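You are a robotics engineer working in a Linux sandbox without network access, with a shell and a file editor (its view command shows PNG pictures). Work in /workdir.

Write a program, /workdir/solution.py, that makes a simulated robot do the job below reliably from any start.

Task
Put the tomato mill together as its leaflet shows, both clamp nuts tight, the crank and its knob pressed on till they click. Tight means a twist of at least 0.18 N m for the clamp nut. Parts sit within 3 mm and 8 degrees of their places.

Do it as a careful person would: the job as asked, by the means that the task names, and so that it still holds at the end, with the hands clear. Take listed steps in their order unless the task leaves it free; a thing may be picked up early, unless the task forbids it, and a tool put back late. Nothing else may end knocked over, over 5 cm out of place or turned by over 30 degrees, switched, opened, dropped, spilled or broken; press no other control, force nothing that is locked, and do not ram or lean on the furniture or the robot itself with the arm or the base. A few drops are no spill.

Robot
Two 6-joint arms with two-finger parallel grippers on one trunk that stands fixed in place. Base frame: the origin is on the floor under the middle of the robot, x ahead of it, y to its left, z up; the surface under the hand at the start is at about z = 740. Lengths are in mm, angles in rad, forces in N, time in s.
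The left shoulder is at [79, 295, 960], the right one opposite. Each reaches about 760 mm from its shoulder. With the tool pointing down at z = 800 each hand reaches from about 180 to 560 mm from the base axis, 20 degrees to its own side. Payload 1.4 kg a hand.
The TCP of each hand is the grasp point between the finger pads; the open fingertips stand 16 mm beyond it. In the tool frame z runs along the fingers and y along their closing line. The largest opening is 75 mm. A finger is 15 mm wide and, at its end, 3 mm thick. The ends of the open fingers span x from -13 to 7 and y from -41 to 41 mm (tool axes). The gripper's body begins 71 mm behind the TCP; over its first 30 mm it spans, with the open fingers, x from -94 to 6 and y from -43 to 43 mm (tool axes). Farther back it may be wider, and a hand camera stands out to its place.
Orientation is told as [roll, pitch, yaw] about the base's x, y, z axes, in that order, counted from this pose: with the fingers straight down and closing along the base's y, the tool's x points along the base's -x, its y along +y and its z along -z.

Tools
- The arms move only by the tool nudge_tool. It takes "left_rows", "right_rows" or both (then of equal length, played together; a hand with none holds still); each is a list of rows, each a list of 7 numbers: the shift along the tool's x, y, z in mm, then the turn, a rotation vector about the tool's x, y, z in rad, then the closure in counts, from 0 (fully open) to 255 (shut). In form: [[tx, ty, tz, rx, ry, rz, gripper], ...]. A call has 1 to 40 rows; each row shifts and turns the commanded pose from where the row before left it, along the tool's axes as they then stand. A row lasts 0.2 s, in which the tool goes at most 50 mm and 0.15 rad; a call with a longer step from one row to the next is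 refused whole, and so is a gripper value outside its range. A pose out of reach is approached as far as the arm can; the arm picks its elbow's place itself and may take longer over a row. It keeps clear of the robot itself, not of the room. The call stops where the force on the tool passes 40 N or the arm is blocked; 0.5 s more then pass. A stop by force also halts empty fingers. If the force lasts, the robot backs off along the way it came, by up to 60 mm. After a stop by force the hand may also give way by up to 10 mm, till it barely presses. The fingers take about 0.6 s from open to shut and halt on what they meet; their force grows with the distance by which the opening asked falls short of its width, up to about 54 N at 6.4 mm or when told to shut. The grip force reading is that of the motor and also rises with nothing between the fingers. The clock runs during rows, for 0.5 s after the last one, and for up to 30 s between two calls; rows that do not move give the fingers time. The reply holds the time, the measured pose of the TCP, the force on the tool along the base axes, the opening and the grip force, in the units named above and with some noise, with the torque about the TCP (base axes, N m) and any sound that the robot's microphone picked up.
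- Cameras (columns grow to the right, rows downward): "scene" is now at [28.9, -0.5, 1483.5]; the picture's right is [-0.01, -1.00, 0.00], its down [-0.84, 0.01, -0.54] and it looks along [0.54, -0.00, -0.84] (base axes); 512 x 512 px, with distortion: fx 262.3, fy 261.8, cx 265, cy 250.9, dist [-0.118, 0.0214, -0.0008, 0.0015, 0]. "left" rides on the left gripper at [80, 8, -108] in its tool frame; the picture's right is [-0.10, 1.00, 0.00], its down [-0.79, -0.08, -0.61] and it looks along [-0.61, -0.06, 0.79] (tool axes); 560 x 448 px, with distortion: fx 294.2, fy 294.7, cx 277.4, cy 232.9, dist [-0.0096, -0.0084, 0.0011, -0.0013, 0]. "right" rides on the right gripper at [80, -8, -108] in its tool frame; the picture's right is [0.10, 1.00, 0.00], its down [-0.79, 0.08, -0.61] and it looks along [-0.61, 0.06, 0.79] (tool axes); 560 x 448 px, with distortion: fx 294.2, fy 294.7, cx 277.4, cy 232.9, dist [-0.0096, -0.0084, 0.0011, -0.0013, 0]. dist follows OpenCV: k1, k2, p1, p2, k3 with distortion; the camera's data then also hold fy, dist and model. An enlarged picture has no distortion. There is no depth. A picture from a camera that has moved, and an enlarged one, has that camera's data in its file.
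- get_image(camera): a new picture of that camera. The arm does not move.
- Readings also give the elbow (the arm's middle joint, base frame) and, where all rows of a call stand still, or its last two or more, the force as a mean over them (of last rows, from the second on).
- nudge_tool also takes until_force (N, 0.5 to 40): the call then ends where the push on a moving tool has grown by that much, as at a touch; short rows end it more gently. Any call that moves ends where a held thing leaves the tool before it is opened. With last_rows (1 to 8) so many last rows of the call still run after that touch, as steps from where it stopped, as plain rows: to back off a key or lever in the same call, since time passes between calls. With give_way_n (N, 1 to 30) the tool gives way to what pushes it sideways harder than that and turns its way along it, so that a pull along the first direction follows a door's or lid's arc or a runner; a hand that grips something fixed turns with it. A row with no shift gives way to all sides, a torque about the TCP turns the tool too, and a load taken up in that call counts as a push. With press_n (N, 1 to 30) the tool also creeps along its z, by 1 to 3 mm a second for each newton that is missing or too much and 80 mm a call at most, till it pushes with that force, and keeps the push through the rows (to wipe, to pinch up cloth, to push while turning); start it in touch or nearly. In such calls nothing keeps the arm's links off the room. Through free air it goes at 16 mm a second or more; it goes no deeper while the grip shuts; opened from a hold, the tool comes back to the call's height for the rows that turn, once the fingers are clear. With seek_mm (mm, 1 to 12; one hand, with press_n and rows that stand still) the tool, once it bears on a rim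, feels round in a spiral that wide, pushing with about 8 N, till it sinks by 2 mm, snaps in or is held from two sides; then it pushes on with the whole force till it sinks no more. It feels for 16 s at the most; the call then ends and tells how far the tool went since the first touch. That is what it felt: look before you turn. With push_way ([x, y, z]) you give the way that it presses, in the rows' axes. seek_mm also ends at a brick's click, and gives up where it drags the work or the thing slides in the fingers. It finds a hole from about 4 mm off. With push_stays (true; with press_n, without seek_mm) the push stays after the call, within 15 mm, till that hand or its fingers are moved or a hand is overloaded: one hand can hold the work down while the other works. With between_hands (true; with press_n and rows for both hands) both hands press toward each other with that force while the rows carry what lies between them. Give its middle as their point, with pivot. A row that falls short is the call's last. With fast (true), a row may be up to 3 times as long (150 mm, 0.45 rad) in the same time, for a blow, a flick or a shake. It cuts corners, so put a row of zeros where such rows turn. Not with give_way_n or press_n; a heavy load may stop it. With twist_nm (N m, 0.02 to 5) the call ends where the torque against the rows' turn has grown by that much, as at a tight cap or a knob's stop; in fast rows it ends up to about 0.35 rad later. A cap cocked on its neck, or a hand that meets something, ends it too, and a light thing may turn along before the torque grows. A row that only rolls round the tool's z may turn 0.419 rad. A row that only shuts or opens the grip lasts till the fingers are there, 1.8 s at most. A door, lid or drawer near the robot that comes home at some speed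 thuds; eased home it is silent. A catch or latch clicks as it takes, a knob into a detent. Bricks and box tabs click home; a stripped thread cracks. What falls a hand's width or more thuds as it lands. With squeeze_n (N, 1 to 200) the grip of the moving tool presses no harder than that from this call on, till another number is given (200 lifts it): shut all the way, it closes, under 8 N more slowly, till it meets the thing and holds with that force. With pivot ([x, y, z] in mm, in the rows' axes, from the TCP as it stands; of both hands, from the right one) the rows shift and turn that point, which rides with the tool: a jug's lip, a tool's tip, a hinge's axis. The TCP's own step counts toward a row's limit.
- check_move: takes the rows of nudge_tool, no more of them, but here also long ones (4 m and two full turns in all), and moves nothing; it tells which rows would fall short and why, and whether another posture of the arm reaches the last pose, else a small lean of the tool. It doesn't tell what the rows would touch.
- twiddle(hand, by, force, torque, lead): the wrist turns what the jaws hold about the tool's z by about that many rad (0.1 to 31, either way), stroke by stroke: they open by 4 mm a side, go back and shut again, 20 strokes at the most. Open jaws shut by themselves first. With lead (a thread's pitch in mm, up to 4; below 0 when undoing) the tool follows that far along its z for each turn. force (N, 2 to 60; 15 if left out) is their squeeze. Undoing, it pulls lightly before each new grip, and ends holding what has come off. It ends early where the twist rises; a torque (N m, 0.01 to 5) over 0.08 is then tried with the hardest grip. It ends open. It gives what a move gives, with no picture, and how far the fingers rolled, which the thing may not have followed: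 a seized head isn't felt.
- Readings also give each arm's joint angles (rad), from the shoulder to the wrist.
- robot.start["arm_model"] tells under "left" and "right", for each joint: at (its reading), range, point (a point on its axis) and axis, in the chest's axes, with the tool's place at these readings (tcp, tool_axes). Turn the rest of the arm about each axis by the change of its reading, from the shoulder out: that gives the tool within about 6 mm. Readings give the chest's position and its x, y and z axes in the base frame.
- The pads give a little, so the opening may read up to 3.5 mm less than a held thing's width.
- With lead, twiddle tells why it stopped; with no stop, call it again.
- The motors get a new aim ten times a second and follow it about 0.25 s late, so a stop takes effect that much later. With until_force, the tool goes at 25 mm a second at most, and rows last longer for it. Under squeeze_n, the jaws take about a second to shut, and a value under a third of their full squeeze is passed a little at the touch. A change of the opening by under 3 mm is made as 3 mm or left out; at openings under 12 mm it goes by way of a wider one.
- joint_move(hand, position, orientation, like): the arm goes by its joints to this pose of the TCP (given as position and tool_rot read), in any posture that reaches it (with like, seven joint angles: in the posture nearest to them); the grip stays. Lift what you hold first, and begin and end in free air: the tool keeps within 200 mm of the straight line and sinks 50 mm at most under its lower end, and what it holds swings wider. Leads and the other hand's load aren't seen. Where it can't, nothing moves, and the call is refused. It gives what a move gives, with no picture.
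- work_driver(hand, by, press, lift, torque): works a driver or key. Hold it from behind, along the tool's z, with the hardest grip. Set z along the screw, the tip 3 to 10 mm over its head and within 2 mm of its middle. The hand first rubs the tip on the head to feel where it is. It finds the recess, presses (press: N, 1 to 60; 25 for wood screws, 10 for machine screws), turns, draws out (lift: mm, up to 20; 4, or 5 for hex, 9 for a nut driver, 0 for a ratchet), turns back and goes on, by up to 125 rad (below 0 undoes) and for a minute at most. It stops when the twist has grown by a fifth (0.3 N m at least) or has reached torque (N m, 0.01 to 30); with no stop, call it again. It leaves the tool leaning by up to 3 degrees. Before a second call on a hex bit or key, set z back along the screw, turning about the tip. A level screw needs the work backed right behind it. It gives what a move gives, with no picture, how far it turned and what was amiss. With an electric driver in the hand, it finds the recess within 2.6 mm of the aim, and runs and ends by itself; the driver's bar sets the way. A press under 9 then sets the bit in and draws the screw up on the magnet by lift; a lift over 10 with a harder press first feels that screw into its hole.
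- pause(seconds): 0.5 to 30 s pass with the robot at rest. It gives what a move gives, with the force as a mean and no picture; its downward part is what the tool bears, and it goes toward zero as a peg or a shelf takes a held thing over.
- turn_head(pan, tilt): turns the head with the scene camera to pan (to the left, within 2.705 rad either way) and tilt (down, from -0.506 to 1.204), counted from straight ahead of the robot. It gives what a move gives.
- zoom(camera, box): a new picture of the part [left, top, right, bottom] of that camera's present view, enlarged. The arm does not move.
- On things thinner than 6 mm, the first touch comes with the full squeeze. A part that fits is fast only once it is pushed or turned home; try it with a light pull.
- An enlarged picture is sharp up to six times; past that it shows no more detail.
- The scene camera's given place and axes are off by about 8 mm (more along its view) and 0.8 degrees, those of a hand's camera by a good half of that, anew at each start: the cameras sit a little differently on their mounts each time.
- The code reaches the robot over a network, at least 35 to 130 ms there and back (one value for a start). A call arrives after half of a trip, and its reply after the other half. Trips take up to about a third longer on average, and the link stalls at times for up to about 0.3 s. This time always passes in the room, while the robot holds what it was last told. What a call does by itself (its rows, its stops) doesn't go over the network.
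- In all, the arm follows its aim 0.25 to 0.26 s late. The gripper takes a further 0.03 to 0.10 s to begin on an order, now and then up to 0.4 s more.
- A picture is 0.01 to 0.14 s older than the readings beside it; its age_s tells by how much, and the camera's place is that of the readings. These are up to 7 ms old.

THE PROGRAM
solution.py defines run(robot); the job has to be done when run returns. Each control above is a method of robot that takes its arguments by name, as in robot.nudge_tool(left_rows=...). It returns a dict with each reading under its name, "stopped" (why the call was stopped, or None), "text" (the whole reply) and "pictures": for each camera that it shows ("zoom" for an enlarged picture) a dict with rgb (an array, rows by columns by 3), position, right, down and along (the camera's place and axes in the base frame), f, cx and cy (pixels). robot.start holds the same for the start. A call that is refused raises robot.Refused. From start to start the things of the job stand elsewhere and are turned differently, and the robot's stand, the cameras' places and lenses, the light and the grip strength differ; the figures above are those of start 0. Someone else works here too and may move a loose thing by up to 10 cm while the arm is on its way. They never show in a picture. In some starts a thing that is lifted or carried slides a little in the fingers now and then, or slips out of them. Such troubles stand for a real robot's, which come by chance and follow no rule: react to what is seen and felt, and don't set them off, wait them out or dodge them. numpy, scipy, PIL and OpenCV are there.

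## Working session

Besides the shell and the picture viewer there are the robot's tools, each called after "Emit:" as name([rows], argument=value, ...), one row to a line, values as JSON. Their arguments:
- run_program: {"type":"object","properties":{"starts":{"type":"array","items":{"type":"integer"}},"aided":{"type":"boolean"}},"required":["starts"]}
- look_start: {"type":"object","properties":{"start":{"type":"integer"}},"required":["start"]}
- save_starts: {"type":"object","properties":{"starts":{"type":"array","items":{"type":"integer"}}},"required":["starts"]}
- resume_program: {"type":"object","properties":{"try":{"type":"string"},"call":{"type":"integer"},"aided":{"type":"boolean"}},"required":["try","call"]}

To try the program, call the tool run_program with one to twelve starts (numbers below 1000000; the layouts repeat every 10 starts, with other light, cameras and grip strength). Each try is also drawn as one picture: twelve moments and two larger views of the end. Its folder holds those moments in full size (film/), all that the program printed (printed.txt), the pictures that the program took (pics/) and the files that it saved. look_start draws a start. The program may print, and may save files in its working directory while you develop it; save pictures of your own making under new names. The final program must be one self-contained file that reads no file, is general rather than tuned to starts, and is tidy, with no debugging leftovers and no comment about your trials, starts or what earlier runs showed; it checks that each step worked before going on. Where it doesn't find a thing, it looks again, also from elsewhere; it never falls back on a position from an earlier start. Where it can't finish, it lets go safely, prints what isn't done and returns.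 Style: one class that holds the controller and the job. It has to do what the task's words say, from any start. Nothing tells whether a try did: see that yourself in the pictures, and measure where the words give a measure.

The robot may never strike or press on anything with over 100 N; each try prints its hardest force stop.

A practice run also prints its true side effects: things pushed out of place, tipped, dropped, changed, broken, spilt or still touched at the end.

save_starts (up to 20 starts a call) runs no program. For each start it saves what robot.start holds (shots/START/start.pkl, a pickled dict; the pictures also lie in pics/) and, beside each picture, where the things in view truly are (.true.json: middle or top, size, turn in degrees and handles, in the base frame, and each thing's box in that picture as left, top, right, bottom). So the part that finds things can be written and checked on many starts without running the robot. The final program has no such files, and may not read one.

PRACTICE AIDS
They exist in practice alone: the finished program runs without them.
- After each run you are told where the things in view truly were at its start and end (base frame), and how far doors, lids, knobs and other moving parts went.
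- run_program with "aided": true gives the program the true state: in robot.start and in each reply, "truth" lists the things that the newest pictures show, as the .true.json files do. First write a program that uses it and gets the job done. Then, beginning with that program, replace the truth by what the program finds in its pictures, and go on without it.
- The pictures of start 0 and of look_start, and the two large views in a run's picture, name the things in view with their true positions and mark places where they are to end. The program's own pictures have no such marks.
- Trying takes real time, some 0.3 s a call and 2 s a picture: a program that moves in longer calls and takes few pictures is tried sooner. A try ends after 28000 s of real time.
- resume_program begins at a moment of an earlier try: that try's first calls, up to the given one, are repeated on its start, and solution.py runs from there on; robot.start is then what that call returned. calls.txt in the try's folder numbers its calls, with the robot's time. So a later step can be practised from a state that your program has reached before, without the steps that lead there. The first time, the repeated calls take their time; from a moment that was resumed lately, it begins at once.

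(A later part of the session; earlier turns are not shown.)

```bash
cd /workdir && tools/t 045 | cut -c1-300 | tail -40; W=400 tools/l 045_start141 | grep "TRUTH\|TROUBLE\|PICK\|FOUND\|SURVEY" | cut -c1-400 | head -60
```

```text
045_start130 | 42 nutL | 60 bushR | 76 discR | 99 PULL | 111 discR 0 ok | 146 paddleR 0 ok | 184 barR -0 ok | 227 bushR 19 s1+ 8 s2+ 1 ok | 267 nutR 6 T T T ok 40.7 | 394 nutL 6 T T T ok 40.7 | 509 crankL 2 snap ok | 545 knobL 0 snap ok END t865 r2245
045_start131 | 42 discR !!45 the disc isn't where it was.!! | 60 discR | 74 knobL | 90 bushL | 112 PULL | 128 PULL | 150 discR 0 ok | 184 paddleR 1 ok | 216 barR 0 ok | 255 bushL !!265 SLIP!! | 280 bushL 18 s1+ 8 s2+ 1 ok | 317 nutL | 332 nutL 6 T T T ok 40.7 | 461 nutL | 480 nutR 6 T T T ok 40.4 | 
045_start132 | 42 nutR | 56 bushL | 81 PULL | 95 PULL | 108 discR 1 ok | 137 paddleR -0 ok | 167 barR -1 ok | 204 bushR !!211 the fingers missed the bush.!! | 222 bushR 0 ok | 258 nutR 6 T T T ok 40.6 | 381 nutL 5 T T T ok 40.7 | 501 crankL | 520 crankL 0 snap ok | 562 knobL 0 snap ok END t914 r2297
045_start133 | 42 discL | 57 bushL | 75 nutR | 99 PULL | 114 discL 0 ok | 144 paddleR -0 ok | 176 barR 18 s2+ 0 ok | 221 bushL 20 s1+ 2 ok | 258 nutR 6 T T T ok 40.6 | 381 nutL 7 T T T ok 40.9 | 507 crankL | 526 crankL 2 snap ok | 563 knobL 1 snap ok END t899 r2270
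045_start134 | 42 nutL | 60 bushL | 85 PULL | 97 discR -0 ok | 129 paddleR -1 ok | 163 barR -0 ok | 199 bushL -0 ok | 231 nutR 6 T T T ok 40.7 | 345 nutL 6 T T T ok 40.6 | 466 crankL 1 snap ok | 509 knobL 0 snap ok END t871 r2321
045_start135 | 42 nutR | 67 discL !!79 SLIP!! | 94 discL | 116 PULL | 136 discL 0 ok | 171 paddleR -1 ok | 207 barR 18 s3- 17 s3- 17 s3- 17 s3- 14 s1+ 0 ok | 323 bushL 19 s1+ 8 s3+ 1 ok | 363 nutR 11 s1+ 6 T T T ok 40.4 | 487 nutL 6 T T T ok 40.5 | 614 crankL 1 snap ok | 653 knobL 1 snap ok END t108
045_start136 | 42 knobL | 58 bushR !!71 SLIP!! | 82 PULL | 98 discR -0 ok | 130 paddleR -1 ok | 165 barR 19 s3- 3 s1- ok | 217 bushR 7 s1+ -1 ok | 252 nutL 5 T T T ok 40.7 | 373 nutR | 389 nutR 5 T T T ok 40.7 | 507 crankL | 526 crankL 1 snap ok | 565 knobL 1 snap ok END t934 r2295
045_start137 | 42 bushL | 60 discR | 82 PULL | 95 discR -1 ok | 128 paddleR -2 ok | 163 barR -1 ok | 201 bushL 19 s1+ 8 s2+ 1 ok | 240 nutL | 255 nutL 12 s3+ 5 !!289 the fingers missed the bowl's tab.!! | 304 PULL 4 T T T ok 40.8 | 426 nutL | 443 nutR 12 s2+ 6 T T T ok 40.5 | 567 crankL 2 snap ok | 
045_start138 | 42 nutL | 57 bushL | 75 nutR | 100 PULL | 116 discR -0 ok | 150 paddleR -2 ok | 184 barR -1 ok | 218 bushL 33 s2+ 8 s1+ 1 ok | 259 nutL 12 s1+ 6 T T T ok 40.7 | 379 nutR 6 T T T ok 40.3 | 500 crankL 13 s2+ 2 snap ok | 548 knobR 1 snap ok END t901 r2256
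045_start139 | 42 discR | 67 PULL | 83 discR -0 ok | 112 paddleR -0 ok | 147 barR -2 ok | 183 bushL 8 s2+ 1 ok | 216 nutL | 234 nutL 5 T T T ok 40.5 | 354 nutL | 373 nutR 11 s1+ 5 T T T ok 40.3 | 492 crankL 1 snap ok | 539 knobR | 554 knobR 20 s3- -0 snap ok END t961 r2358
045_start140 | 42 nutL | 58 bushR !!69 the fingers missed the bush.!! | 80 bushR | 96 discL | 119 PULL | 131 discL -1 ok | 160 paddleR 19 s1+ -2 ok | 200 barR -0 ok | 235 bushR 8 s2+ 0 ok | 274 nutR 6 T T T ok 40.4 | 398 nutL 6 T T T ok 40.7 | 517 crankL 1 snap ok | 563 knobL 20 s3- 1 snap ok END t9
045_start141 | 42 discR | 60 knobL | 79 bushR !!90 SLIP!! | 101 PULL | 113 discR 0 ok | 145 paddleR -0 ok | 179 barR -0 ok !!238 the bush isn't to be found.!! !!275 the bush isn't to be found.!! !!316 the bush isn't to be found.!! !!357 the bush isn't to be found.!! !!398 the bush isn't to be found.
10 t6 SURVEY bowl [561.6 -67.7 740.7] y1.8 l0.0; disc [355.5 -135.2 740.0] y90.0 l0.0; paddle [537.9 -239.9 740.0] y85.2 l0.0; bar [567.8 -335.7 752.0] y7.6 l0.0; bush [406.3 -12.8 740.0] y90.0 l0.0; nut 1 [444.4 153.7 740.0] y105.1 l0.0; nut 2 [649.3 172.6 740.0] y95.1 l0.0; crank [380.9 214.3 740.0] y169.2 l0.0; knob [360.5 105.0 740.0] y90.0 l0.0; fresh
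42 t83 SURVEY bowl [566.6 -75.4 740.7] y1.4 l0.0; disc [353.6 -141.0 740.0] y90.0 l0.0; paddle [538.1 -249.4 740.0] y84.5 l0.0; bar [568.3 -346.9 752.0] y6.8 l0.0; bush [406.7 -17.3 740.0] y90.0 l0.0; nut 1 [447.6 151.5 740.0] y102.9 l0.0; nut 2 [657.4 169.2 740.0] y95.6 l0.0; crank [382.8 214.1 740.0] y169.0 l0.0; knob [361.4 102.8 740.0] y90.0 l0.0; fresh
42 t83 PICK disc right [353.6 -141.0 740.0] y90.0 l0.0 tool [353.6 -141.0 765.0] y-10.0 l0.0 goal [340.0 -240.0 740.0] y110.0 l0.0 cost 1.4
60 t128 PICK knob left [361.4 102.8 740.0] y90.0 l0.0 tool [361.4 102.8 777.0] y-30.0 l0.0 goal [260.0 140.0 740.0] y50.0 l0.0 cost 0.9
79 t154 PICK bush right [406.7 -17.3 740.0] y90.0 l0.0 tool [406.9 -17.0 766.5] y60.0 l5.0 goal [280.0 -140.0 740.0] y80.0 l0.0 cost 3.1
90 t176 TROUBLE Trouble: the right hand was stopped in row 6 (right hand): the held thing left the tool; the commanded pose is now the measured one.
91 t176 TRUTH bowl [565 -22] y-88 t0 z[740 870]; disc [338 -238] y136 t0 z[740 763]; paddle [538 -247] y84 t0 z[740 837]; bar [568 -344] y7 t0 z[752 757]; bush [413 13] y-26 t90 z[740 763]; nut [655 172] y141 t0 z[740 755]; nut [446 154] y-166 t0 z[740 755]; crank [354 222] y169 t0 z[740 767]; knob [258 140] y17 t0 z[740 780];
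101 t186 SURVEY bowl [566.3 -75.2 740.7] y1.4 l0.0; disc [338.4 -239.7 740.0] y90.0 l0.0; paddle [537.9 -249.0 740.0] y84.5 l0.0; bar [568.1 -346.6 752.0] y6.8 l0.0; bush None; nut 1 [447.4 151.7 740.0] y103.7 l0.0; nut 2 [657.1 169.4 740.0] y96.7 l0.0; crank [382.5 214.4 740.0] y169.0 l0.0; knob [259.7 138.9 740.0] y90.0 l0.0; fresh [414 10] [238 131]
113 t229 PICK disc right [338.4 -239.7 740.0] y90.0 l0.0 tool [337.1 -240.0 766.1] y10.0 l15.0 goal [401.2 4.8 783.7] y121.8 l0.0 cost 6.4
145 t265 TRUTH bowl [450 7] y-178 t0 z[740 870]; disc [401 5] y168 t0 z[783 806];
145 t265 PICK paddle right [537.9 -249.0 740.0] y84.5 l0.0 tool [537.2 -248.7 818.9] y-25.5 l10.0 goal [401.0 3.2 786.7] y-178.1 l0.0 cost 6.2
179 t305 TRUTH bowl [450 7] y-178 t0 z[740 870]; paddle [399 5] y-178 t0 z[786 883];
179 t305 PICK bar right [568.1 -346.6 752.0] y6.8 l0.0 tool [566.9 -346.7 764.1] y6.8 l15.0 goal [400.8 4.3 853.2] y92.2 l0.0 cost 9.7
220 t346 TRUTH bowl [450 7] y-178 t0 z[740 870]; bar [399 6] y92 t0 z[853 858];
225 t358 FOUND bush [369 459 -35 55] None lie 0 []
229 t366 FOUND bush [193 283 86 176] None lie 0 []
233 t373 FOUND bush [441 621 -26 154] None lie 0 []
238 t389 FOUND bush [441 621 -146 34] None lie 0 []
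238 t389 TROUBLE Trouble: the bush isn't to be found.
239 t389 TRUTH bowl [450 7] y-178 t0 z[740 870]; disc [400 5] y168 t0 z[783 806]; paddle [399 5] y-178 t0 z[786 883]; bar [399 6] y92 t0 z[853 858]; nut [655 172] y141 t0 z[740 755]; nut [446 154] y-166 t0 z[740 755]; crank [354 222] y169 t0 z[740 767]; knob [258 140] y17 t0 z[740 780];
249 t402 SURVEY bowl [401.6 2.7 740.7] y-87.8 l0.0; disc [401.7 2.7 783.7] y122.2 l0.0; paddle [401.2 2.6 786.7] y-177.5 l0.0; bar [401.1 3.3 853.2] y92.0 l0.0; bush None; nut 1 [448.5 151.5 740.0] y103.8 l0.0; nut 2 [658.7 169.1 740.0] y95.4 l0.0; crank [383.4 214.1 740.0] y168.9 l0.0; knob [260.4 138.7 740.0] y90.0 l0.0; fresh [715 -160] [716 -115] [614 -358] [538 -364] [717 -70] [718 -25]
253 t427 FOUND bush [670 760 -205 -115] None lie 0 []
257 t434 FOUND bush [671 761 -160 -70] None lie 0 []
261 t441 FOUND bush [569 659 -403 -313] None lie 0 []
265 t446 FOUND bush [493 583 -409 -319] None lie 0 []
270 t458 FOUND bush [442 622 -27 153] None lie 0 []
275 t474 FOUND bush [442 622 -147 33] None lie 0 []
275 t474 TROUBLE Trouble: the bush isn't to be found.
276 t474 TRUTH bowl [450 7] y-178 t0 z[740 870]; disc [400 5] y168 t0 z[783 806]; paddle [399 5] y-178 t0 z[786 883]; bar [399 6] y92 t0 z[853 858]; nut [655 172] y141 t0 z[740 755]; nut [446 154] y-166 t0 z[740 755]; crank [354 222] y169 t0 z[740 767]; knob [258 140] y17 t0 z[740 780];
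286 t486 SURVEY bowl [402.0 2.4 740.7] y-87.7 l0.0; disc [402.0 2.4 783.7] y122.3 l0.0; paddle [401.5 2.2 786.7] y-177.5 l0.0; bar [401.4 3.0 853.2] y92.1 l0.0; bush None; nut 1 [448.8 151.2 740.0] y103.5 l0.0; nut 2 [659.1 168.7 740.0] y95.7 l0.0; crank [383.5 214.0 740.0] y169.1 l0.0; knob [260.6 138.4 740.0] y90.0 l0.0; fresh [715 -165] [519 -373] [615 -359] [716 -120] [717 -75] [562 -359]
290 t510 FOUND bush [670 760 -210 -120] None lie 0 []
294 t516 FOUND bush [474 564 -418 -328] None lie 0 []
298 t522 FOUND bush [570 660 -404 -314] None lie 0 []
302 t529 FOUND bush [671 761 -165 -75] None lie 0 []
306 t536 FOUND bush [517 607 -404 -314] None lie 0 []
311 t548 FOUND bush [442 622 -28 152] None lie 0 []
316 t562 FOUND bush [442 622 -148 32] None lie 0 []
316 t562 TROUBLE Trouble: the bush isn't to be found.
317 t562 TRUTH bowl [450 7] y-178 t0 z[740 870]; disc [400 5] y168 t0 z[783 806]; paddle [399 5] y-178 t0 z[786 883]; bar [399 6] y92 t0 z[853 858]; nut [655 172] y141 t0 z[740 755]; nut [446 154] y-166 t0 z[740 755]; crank [354 222] y169 t0 z[740 767]; knob [258 140] y17 t0 z[740 780];
327 t575 SURVEY bowl [402.0 2.0 740.7] y-87.8 l0.0; disc [402.0 2.0 783.7] y122.2 l0.0; paddle [401.5 1.8 786.7] y-177.5 l0.0; bar [401.5 2.6 853.2] y92.0 l0.0; bush None; nut 1 [448.9 150.8 740.0] y103.7 l0.0; nut 2 [659.3 168.2 740.0] y95.7 l0.0; crank [383.7 213.7 740.0] y168.9 l0.0; knob [260.7 138.2 740.0] y90.0 l0.0; fresh [715 -165] [518 -373] [716 -120] [612 -358] [717 -75] [565 -359]
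331 t596 FOUND bush [670 760 -210 -120] None lie 0 []
335 t603 FOUND bush [473 563 -418 -328] None lie 0 []
339 t610 FOUND bush [671 761 -165 -75] None lie 0 []
343 t617 FOUND bush [567 657 -403 -313] None lie 0 []
347 t622 FOUND bush [520 610 -404 -314] None lie 0 []
352 t634 FOUND bush [442 622 -28 152] None lie 0 []
357 t648 FOUND bush [442 622 -148 32] None lie 0 []
357 t648 TROUBLE Trouble: the bush isn't to be found.
358 t648 TRUTH bowl [450 7] y-178 t0 z[740 870]; disc [400 5] y168 t0 z[783 806]; paddle [399 5] y-178 t0 z[786 883]; bar [399 6] y92 t0 z[853 858]; nut [655 172] y141 t0 z[740 755]; nut [446 154] y-166 t0 z[740 755]; crank [354 222] y169 t0 z[740 767]; knob [258 140] y17 t0 z[740 780];
368 t660 SURVEY bowl [402.0 1.8 740.7] y-87.8 l0.0; disc [402.1 1.8 783.7] y122.2 l0.0; paddle [401.6 1.6 786.7] y-177.5 l0.0; bar [401.5 2.4 853.2] y92.0 l0.0; bush None; nut 1 [449.1 150.6 740.0] y103.5 l0.0; nut 2 [659.5 167.8 740.0] y95.6 l0.0; crank [383.8 213.7 740.0] y169.0 l0.0; knob [260.7 138.2 740.0] y90.0 l0.0; fresh [715 -166] [716 -121] [518 -375] [615 -361] [717 -76] [562 -360]
372 t679 FOUND bush [670 760 -211 -121] None lie 0 []
376 t684 FOUND bush [671 761 -166 -76] None lie 0 []
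380 t692 FOUND bush [473 563 -420 -330] None lie 0 []
384 t697 FOUND bush [570 660 -406 -316] None lie 0 []
388 t702 FOUND bush [517 607 -405 -315] None lie 0 []
393 t714 FOUND bush [442 622 -28 152] None lie 0 []
398 t727 FOUND bush [442 622 -148 32] None lie 0 []
398 t727 TROUBLE Trouble: the bush isn't to be found.
399 t727 TRUTH bowl [450 7] y-178 t0 z[740 870]; disc [400 5] y168 t0 z[783 806]; paddle [399 5] y-178 t0 z[786 883]; bar [399 6] y92 t0 z[853 858]; nut [655 172] y141 t0 z[740 755]; nut [446 154] y-166 t0 z[740 755]; crank [354 222] y169 t0 z[740 767]; knob [258 140] y17 t0 z[740 780];
409 t740 SURVEY bowl [402.0 1.5 740.7] y-87.9 l0.0; disc [402.1 1.5 783.7] y122.2 l0.0; paddle [401.6 1.3 786.7] y-177.6 l0.0; bar [401.5 2.1 853.2] y91.9 l0.0; bush None; nut 1 [449.1 150.2 740.0] y102.9 l0.0; nut 2 [659.5 167.3 740.0] y95.5 l0.0; crank [383.9 213.3 740.0] y169.0 l0.0; knob [260.7 138.0 740.0] y90.0 l0.0; fresh [715 -157] [617 -363] [518 -375] [716 -112] [717 -67] [561 -361]
```

```bash
cd /workdir && ls; ls -d */045_start141* 2>/dev/null; cat tools/l; cat tools/t
```

```text
__pycache__
build.sh
exp
pics
runs
shots
solution.py
src
start0
tmp
tools
runs/045_start141
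#!/bin/sh
# tools/l run [from to] 
awk -v a=${2:-0} -v b=${3:-99999} '{ if ($1+0==$1) n=$1; if (n>=a && n<=b) print }' /workdir/runs/$1*/log.txt | sed 's/ M \[[^]]*\]//; s/ r[0-9]* / /; s/\(lag \[[^ ]* [^ ]* [^ ]*\) [^]]*\]/\1]/; s/   */ /g' | cut -c1-${W:-170}
#!/usr/bin/env python3
# tools/t RUN : very compact summary
import sys,glob,re
for d in sorted(glob.glob(f'/workdir/runs/{sys.argv[1]}*')):
    o=[]
    for l in open(d+'/log.txt'):
        w=l.split()
        if len(w)<4: continue
        if w[3]=='PICK': o.append('| %s %s%s'%(w[0],w[4],re.search(r' (l)eft| (r)ight',l).group(0)[1].upper()))
        elif w[3]=='SUNK': o.append('%.0f'%float(re.search(r'height (\S+)',l).group(1)))
        elif w[3]=='STIR': o.append('s'+w[4]+('+' if w[5]=='True' else '-'))
        elif w[3]=='PULL' and w[4]=='from': o.append('| %s PULL'%w[0])
        elif w[3]=='IN': o.append('ok'+(' %s'%w[-1] if float(w[-1])>1 else ''))
        elif w[3]=='TROUBLE': o.append('!!%s %s!!'%(w[0],'SLIP' if 'left the tool' in l else ' '.join(w[5:])[:50]))
        elif 'torque grew' in l: o.append('T')
        elif "'heard'" in l and 'left the tool' not in l: o.append(re.search(r"'heard': '([^']*)",l).group(1))
        elif w[3]=='STATE' and w[4]=='end': o.append('END %s %s'%(w[1],w[2]))
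    print(d.split('/')[-1],' '.join(o))
```

```bash
cd /workdir && cat src/q_job.py
```

```text
    # ------------------------------------------------------------ the job

    def get_ready(self):
        self.reading = self.robot.turn_head(pan=0.0, tilt=1.05)
        picture = self.picture("scene")
        self.head.lens = make_view(picture, camera_pose(picture))
        self.survey()
        for arm in self.arms:
            self.calibrate(arm)
        self.survey()

    def seats(self, thing, start):
        """The poses in the mill that will do for a part that comes from this one, and the hands that may fit it."""
        height, paddle, crank = KINDS[thing.kind].seat, self.things["paddle"].in_bowl, self.things["crank"].in_bowl
        seats, arms = [upright((0, 0, height))], self.arms
        if thing.kind == "nut":
            twin = self.things["nut 2" if thing.name == "nut 1" else "nut 1"]
            if twin.in_bowl is not None:
                on_left = twin.in_bowl[0, 3] > 0
            else:
                on_left = start[1, 3] > (0 if twin.pose is None else twin.pose[1, 3])
            seats, arms = [upright((-STUD if on_left else STUD, 0, height))], [arms[not on_left]]
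        elif thing.kind == "knob":
            place = (0, -CRANK_ARM) if crank is None else apply(crank, (CRANK_ARM, 0, 0))[:2]
            seats = [upright((*place, height))]
        elif thing.kind == "crank":
            skewed = 0 if paddle is None else wrapped(yaw_of(paddle) + 90 * DEG, 60 * DEG)
            seats = [upright((0, 0, height), skewed - 90 * DEG)]
        elif thing.kind in ("paddle", "bar"):
            seats = [upright((0, 0, height), (turn + 90 * (thing.kind == "paddle")) * DEG) for turn in (0, 180)]
        return [self.work_place @ seat for seat in seats], arms

    def loose_parts(self):
        """The parts that have been found and aren't in the mill, the nearest first."""
        return sorted((thing for thing in self.parts if thing.pose is not None and thing.in_bowl is None),
                      key=lambda thing: thing.pose[0, 3])

    def make_room(self):
        """Sets aside a part that lies in the bowl's way, or out of the fingers' reach beside it.  Tells if any did."""
        self.work_place, track = WORK_PLACE, self.bowl_track(WORK_PLACE)
        lane = np.vstack([[(*pose[:2, 3], 100, 0) for pose in track], (*WORK_PLACE[:2, 3], 115, 0),
                          bulk_at(self.bowl.part, WORK_PLACE) + (0, 0, 20, 0)])
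        with_handle = np.vstack([lane] + [(*apply(pose, (0, 150, 0))[:2], 45, 0) for pose in track])
        for thing in self.loose_parts():
            swept, bulk = with_handle if thing.kind == "paddle" else lane, bulk_at(thing.part, thing.pose)
            if level_gap(bulk, swept) < min(5, level_gap(bulk, lane[:1])):
                if thing.doubtful:
                    self.search(thing)
                self.set_aside(thing, swept)
                return True
        return False

    def bring_bowl(self):
        """Sees to it that the bowl stands near enough to the work place."""
        looked = True
        for _ in range(20):
            miss = step_between(self.bowl.pose, WORK_PLACE)
            if np.linalg.norm(miss[:2]) < 22 and abs(miss[5]) < 9 * DEG:
                self.work_place = self.bowl.pose
                return
            if self.make_room():
                looked = False
            elif looked:
                self.pull_bowl(WORK_PLACE)
            else:
                self.survey()
                looked = True
        raise RuntimeError("the bowl won't come to the work place")

    def bring_to_seat(self, thing):
        """Takes a part to its seat in the mill, and gives the arm, which still holds it.

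        If need be, it first sets the part down elsewhere, or stands it up.
        """
        for _ in range(8):
            self.bring_bowl()
            if thing.in_bowl is None and (thing.pose is None or thing.doubtful):
                self.search(thing)
            if thing.in_bowl is not None:
                return self.take_up_again(thing)
            standing, obstacles = thing.part.righted is None, self.obstacles(thing)
            plan = self.plan_onward(thing, thing.pose, obstacles)
            if plan and standing:
                self.pick(thing, plan)
                thing.seat = inverse(self.work_place) @ plan.goal
                self.set_in(plan.arm)
                return plan.arm
            if plan and (thing.kind == "bar" or self.room_at(thing.part, thing.pose, obstacles) > 25):
                self.carry(thing, plan)
            else:
                self.set_aside(thing, bulk_at(self.bowl.part, self.work_place) + (0, 0, 20, 0))
        raise RuntimeError(f"there is no grip in which to fit the {thing.kind}")

    def take_up_again(self, thing):
        """Grips a part that was left half fitted, and sees that it is down on its seat.  Gives the arm."""
        part, bowl = thing.part, bulk_at(self.bowl.part, self.bowl.pose)
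        plan = self.plan_carry(part, thing.pose, [thing.pose], self.arms, part.tilts, part.entry + 15, bowl, bowl)
        if not plan:
            raise RuntimeError(f"the {thing.kind} is out of reach")
        self.grip(thing, plan)
        if thing.kind != "bar":
            thing.seat = upright(thing.seat[:3, 3], yaw_of(inverse(self.bowl.pose) @ thing.pose))
        if not thing.turned and not self.lower(plan.arm):
            thing.in_bowl = None
            raise RuntimeError(f"the {thing.kind} won't go down to its seat")
        return plan.arm

    def fit(self, thing):
        """One step of the leaflet."""
        arm = self.bring_to_seat(thing)
        if thing.kind == "nut":
            self.screw_down(arm, thing)
        elif thing.part.clicks:
            self.press_home(arm, thing)
        self.let_go(arm)
        self.inspect(arm, thing)
        thing.done = True

    def recover(self):
        """Empties both hands and takes them out of the way."""
        for arm in sorted(self.arms, key=lambda arm: arm.held is None):
            self.free_hand(arm)
        for arm in self.arms:
            self.park(arm)

    def persist(self, step, *arguments):
        """Carries out a step; where it fails, clears the hands, looks afresh and tries again.  Tells if it worked."""
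        for attempt in range(ATTEMPTS):
            try:
                if attempt:
                    self.recover()
                    self.survey()
                step(*arguments)
                return True
            except Exception as trouble:
                print(f"Trouble: {trouble}.")
        return False

    def assemble(self):
        if self.persist(self.get_ready):
            for thing in self.parts:
                if not self.persist(self.fit, thing):
                    break
        self.persist(self.recover)
        undone = [thing.name for thing in self.parts if not thing.done]
        print(f"Not fitted: {', '.join(undone)}." if undone else "The tomato mill is assembled.")


def run(robot):
    MillAssembler(robot).assemble()
```

```bash
cd /workdir && cat src/o_handling.py
```

```text
    # ------------------------------------------------------------ choosing grasps

    def plan_carry(self, part, start, goals, arms, tilts, rise, at_start, at_goal, more_grasps=()):
        """The easiest way to take a part from a pose to one of the goals in one grip, or None.

        It is to come down on its goal from `rise` above; at_start and at_goal are the obstacles there.
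        """
        best, spheres = None, hand_spheres(part.width + part.gape)
        places = np.array([*part.grasps, *more_grasps], float)
        places[:, 2] = np.maximum(places[:, 2], TABLE - start[2, 3] - part.grip)    # no lower than the table
        for arm in arms:
            for tilt in tilts:
                if best and 0.4 * abs(tilt) > best.cost:
                    continue
                grasps = np.array([grasp_at(part, place[:3], place[3] * DEG, tilt * DEG) for place in places])
                picks = grasp_costs(arm, start @ grasps, part.height - part.grip + 15, spheres, at_start)
                picks += np.abs(places) @ (1, 1, 6, 0)
                for goal in goals if np.isfinite(picks).any() else ():
                    puts = grasp_costs(arm, goal @ grasps, rise, spheres, at_goal)
                    i, j = [(picks + puts).argmin()] * 2 if part.keyed else (picks.argmin(), puts.argmin())
                    cost = picks[i] + puts[j] + 0.4 * abs(tilt)
                    if cost < (best.cost if best else np.inf):
                        best = SimpleNamespace(arm=arm, cost=cost, pick=start @ grasps[i],
                                               goal=goal @ grasps[j] @ inverse(grasps[i]))
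        return best

    def plan_onward(self, thing, start, obstacles):
        """The carry from this pose into the mill or, for a part that has toppled, back toward its foot."""
        part = thing.part
        if part.righted is not None:
            return self.plan_carry(part, start, [start @ part.righted], self.arms, part.tilts, 25, obstacles, obstacles)
        if start[2, 3] > TABLE + 100:       # it lies on the bowl's rim, to which the fingers may come right down
            obstacles = obstacles - (0, 0, 0, 5)
        goals, arms = self.seats(thing, start)
        return self.plan_carry(part, start, goals, arms, part.tilts, part.entry + 38, obstacles,
                               bulk_at(self.bowl.part, self.work_place))

    def room_at(self, part, pose, obstacles):
        """How far a part at this pose is from the obstacles, and from all else that isn't bare table."""
        bulk = bulk_at(part, pose)
        bare = sample(self.head.bare, (bulk[:, :2] - MAP_CORNER)[:, ::-1]) - bulk[:, 2]
        return min(level_gap(bulk, obstacles), bare.min() + 15)

    def plan_move(self, thing, goal, *without):
        """The carry to another pose on the table, supposing that these other things were gone, or None."""
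        part, around = thing.part, self.obstacles(thing, *without)
        return self.plan_carry(part, thing.pose, [goal], self.arms, ANY_TILT, 25, around, around, part.spare_grasps)

    def free_spots(self, thing, keep_free):
        """Poses on the table at which there is room for this part, as (rank, pose), the best first."""
        part, around = thing.part, np.vstack([self.obstacles(thing), keep_free])
        turns, enough = ((0, -40, 40), 25) if part.righted is None else ((0, -40, 40, -80, 80), 45)
        spots = []
        for x, y, turn in product(range(260, 521, 20), range(-380, 381, 20), turns if part.period > 90 else [0]):
            pose = upright((x, y, TABLE), yaw_of(thing.pose) + turn * DEG)
            gap, way = self.room_at(part, pose, around), np.linalg.norm(pose[:2, 3] - thing.pose[:2, 3])
            if gap > enough - 15:
                arms = self.seats(thing, pose)[1]
                stretch = min(np.linalg.norm(pose[:2, 3] - arm.chain.points[0, :2]) for arm in arms)
                spots.append((0.2 * way + max(stretch - 370, 0) + 2 * max(65 - gap, 0) + 500 * (gap < enough), pose))
        return sorted(spots, key=lambda spot: spot[0])

    def plan_detour(self, thing, keep_free):
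        """A carry to a free spot of the table from which the part can go onward, or None."""
        later = np.vstack([self.obstacles(thing, *self.mill()), bulk_at(self.bowl.part, self.work_place)])
        plans = []
        for rank, pose in self.free_spots(thing, keep_free) if self.plan_move(thing, thing.pose) else ():
            onward = self.plan_onward(thing, pose, later)
            plan = onward and self.plan_move(thing, pose)
            if plan:
                plans.append((plan.cost + onward.cost + 0.1 * rank, plan))
            if len(plans) == 6:
                break
        return min(plans, key=lambda entry: entry[0])[1] if plans else None

    # ------------------------------------------------------------ picking up and putting down

    def grip(self, thing, plan):
        """Takes hold of a part where it stands."""
        arm, part, expected = plan.arm, thing.part, thing.pose
        self.park(self.other(arm))
        self.set_fingers(arm, part.width + part.gape)
        self.travel(arm, drawn_in(arm, raised(plan.pick, part.height - part.grip + 40)))
        view = self.look(arm)
        self.learn(arm, view)
        fit = self.spot(view, thing, 14, 6)
        if fit.share < 0.27:
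            thing.doubtful = True
            raise RuntimeError(f"the {thing.kind} isn't where it was")
        thing.pose = fit.pose
        grasp = thing.pose @ inverse(expected) @ plan.pick
        self.glide(arm, raised(grasp, part.height - part.grip + 6))
        self.glide(arm, raised(grasp, 1.5), 8)
        self.settle(arm, grasp)
        self.set_fingers(arm, 0)
        if not self.grips(arm, thing):
            raise RuntimeError(f"the fingers missed the {thing.kind}")
        thing.hold = inverse(self.tool(arm)) @ thing.pose
        thing.hold[1, 3] = (inverse(plan.pick) @ expected)[1, 3]    # the fingers have centred it
        arm.held = thing

    def pick(self, thing, plan):
        self.grip(thing, plan)
        thing.origin = thing.pose
        self.lift(plan.arm, CARRY)

    def put_down(self, arm, goal):
        thing = arm.held
        self.travel(arm, drawn_in(arm, raised(goal @ inverse(thing.hold), CARRY)))
        self.check_hold(arm, self.close_up(arm, self.extent(thing, self.tool(arm) @ thing.hold)))
        tool = goal @ inverse(thing.hold)
        self.glide(arm, raised(tool, 3), 8)
        self.glide(arm, raised(tool, -3), 3)
        self.let_go(arm)
        thing.pose = upright(np.r_[thing.pose[:2, 3], goal[2, 3]], yaw_of(thing.pose))

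    def carry(self, thing, plan):
        self.pick(thing, plan)
        self.put_down(plan.arm, plan.goal)

    def set_aside(self, thing, keep_free):
        """Carries a part to a free spot of the table.  What keeps the fingers from it is moved away first."""
        for _ in range(2):
            if not self.plan_move(thing, thing.pose):
                self.clear_around(thing)
        plan = self.plan_detour(thing, keep_free)
        if not plan:
            raise RuntimeError(f"the {thing.kind} can't be set aside")
        self.carry(thing, plan)

    def clear_around(self, thing):
        """Moves a neighbour, or the bowl, without which the fingers would get at this part."""
        for other in self.loose_parts():
            if other is not thing and self.plan_move(thing, thing.pose, other):
                plan = self.plan_detour(other, np.array([(*thing.pose[:2, 3], 130, 0)]))
                if plan:
                    self.carry(other, plan)
                    return
        obstacles = self.obstacles(*self.mill())
        goals = sorted((shifted(self.bowl.pose, way) for way in ring(70, 0, count=16)[:, :3]),
                       key=lambda goal: -np.linalg.norm(goal[:2, 3] - thing.pose[:2, 3]))
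        for goal in goals[:8] if self.plan_move(thing, thing.pose, *self.mill()) else ():
            footprint = np.vstack([bulk_at(self.bowl.part, goal), (*goal[:2, 3], 92, 0)])
            if level_gap(footprint, obstacles) > 0 and len(self.plan_pull(goal)[2]) > 7:
                self.pull_bowl(goal)
                return
        raise RuntimeError(f"there is no way to get at the {thing.kind}")

    def let_go(self, arm):
        """Eases off, opens the fingers and draws them up clear of the part."""
        thing, tool = arm.held, self.tool(arm)
        self.ease_off(arm)
        self.set_fingers(arm, thing.part.width + 14)
        thing.pose, thing.hold, arm.held = tool @ thing.hold, None, None
        if thing.part.righted is not None:
            tool = tool @ pose_of((0, 0, -25))
            self.glide(arm, tool)
        self.glide(arm, raised(tool, thing.part.height - thing.part.grip + 15))

    def free_hand(self, arm):
        """Leaves the hand empty and clear after a step that has failed."""
        thing = arm.held
        if thing and self.width(arm) < 4:
            thing.pose = thing.hold = thing.in_bowl = arm.held = None
            thing.doubtful, thing.last_seen = True, [self.tool(arm)[:3, 3]]
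        if arm.held and thing.in_bowl is not None:
            self.let_go(arm)
        elif arm.held:
            self.ease_off(arm)
            self.lift(arm, 50)
            self.put_down(arm, thing.origin)
        elif not arm.parked:
            self.ease_off(arm)
            self.set_fingers(arm, min(self.width(arm) + 18, 50), squeeze_n=200)
            self.lift(arm, 45)

    @staticmethod
    def extent(thing, pose):
        """Points that frame a part with a little to spare."""
        return apply(pose, np.vstack([ring(radius + 5, z, count=8)[:, :3] + (x, y, 0)
                                      for x, y, radius, top in thing.part.bulk for z in (-4, top + 3)]))

    # ------------------------------------------------------------ bringing the bowl within reach

    def bowl_track(self, goal):
        """The poses through which the bowl slides to a goal."""
        step = step_between(self.bowl.pose, goal)
        count = int(max(np.linalg.norm(step[:3]) / 7, abs(step[5]) / 0.05)) + 2
        return np.array([displaced(self.bowl.pose, step * share) for share in np.linspace(0, 1, count)])

    def plan_pull(self, goal):
        """The arm, its grasp of a tab and the part of the bowl's track that bring the bowl farthest.

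        The tab that goes ahead is the better one, as the bowl tilts when it is pushed.
        """
        track, spheres, obstacles, options = self.bowl_track(goal), hand_spheres(50), self.obstacles(*self.mill()), []
        for arm in self.arms:
            for side in (-1, 1):
                for tilt in range(10, 46, 5):
                    grasp = tab_grasp(side, tilt * DEG)
                    costs = grasp_costs(arm, track @ grasp, 45, spheres, obstacles)
                    count = np.isinf(np.r_[costs, np.inf]).argmax()
                    ahead = side * unit(goal[:2, 3] - self.bowl.pose[:2, 3]) @ self.bowl.pose[:2, 0]
                    options.append((count, 20 * ahead - costs[:count].max(initial=0) - 0.2 * tilt, arm, grasp))
        count, _, arm, grasp = max(options, key=lambda option: option[:2])
        return arm, grasp, track[1:count]

    def pull_bowl(self, goal):
        """Takes the bowl by a tab and slides it to the goal, or as far that way as one hand can."""
        arm, grasp, track = self.plan_pull(goal)
        if not len(track):
            raise RuntimeError("neither hand can pull the bowl")
        self.park(self.other(arm))
        self.set_fingers(arm, 50)
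        self.travel(arm, raised(self.bowl.pose @ grasp, 45))
        for height in (14, 0):
            self.track_mill(self.look(arm))
            self.glide(arm, raised(self.bowl.pose @ grasp, height))
        self.settle(arm, self.bowl.pose @ grasp, 1.2)
        self.set_fingers(arm, 0)
        if not self.grips(arm, self.bowl):
            raise RuntimeError("the fingers missed the bowl's tab")
        self.send(arm, [self.posture(arm, tool) for tool in raised(track @ grasp, 8)])
        self.send(arm, [self.posture(arm, raised(self.tool(arm), TABLE + grasp[2, 3] - self.tool(arm)[2, 3]))] * 2)
        self.place_bowl(self.tool(arm) @ inverse(grasp))
        self.set_fingers(arm, 50)
        self.lift(arm, 50)
        self.track_mill(self.look(arm), 25, 12)
```

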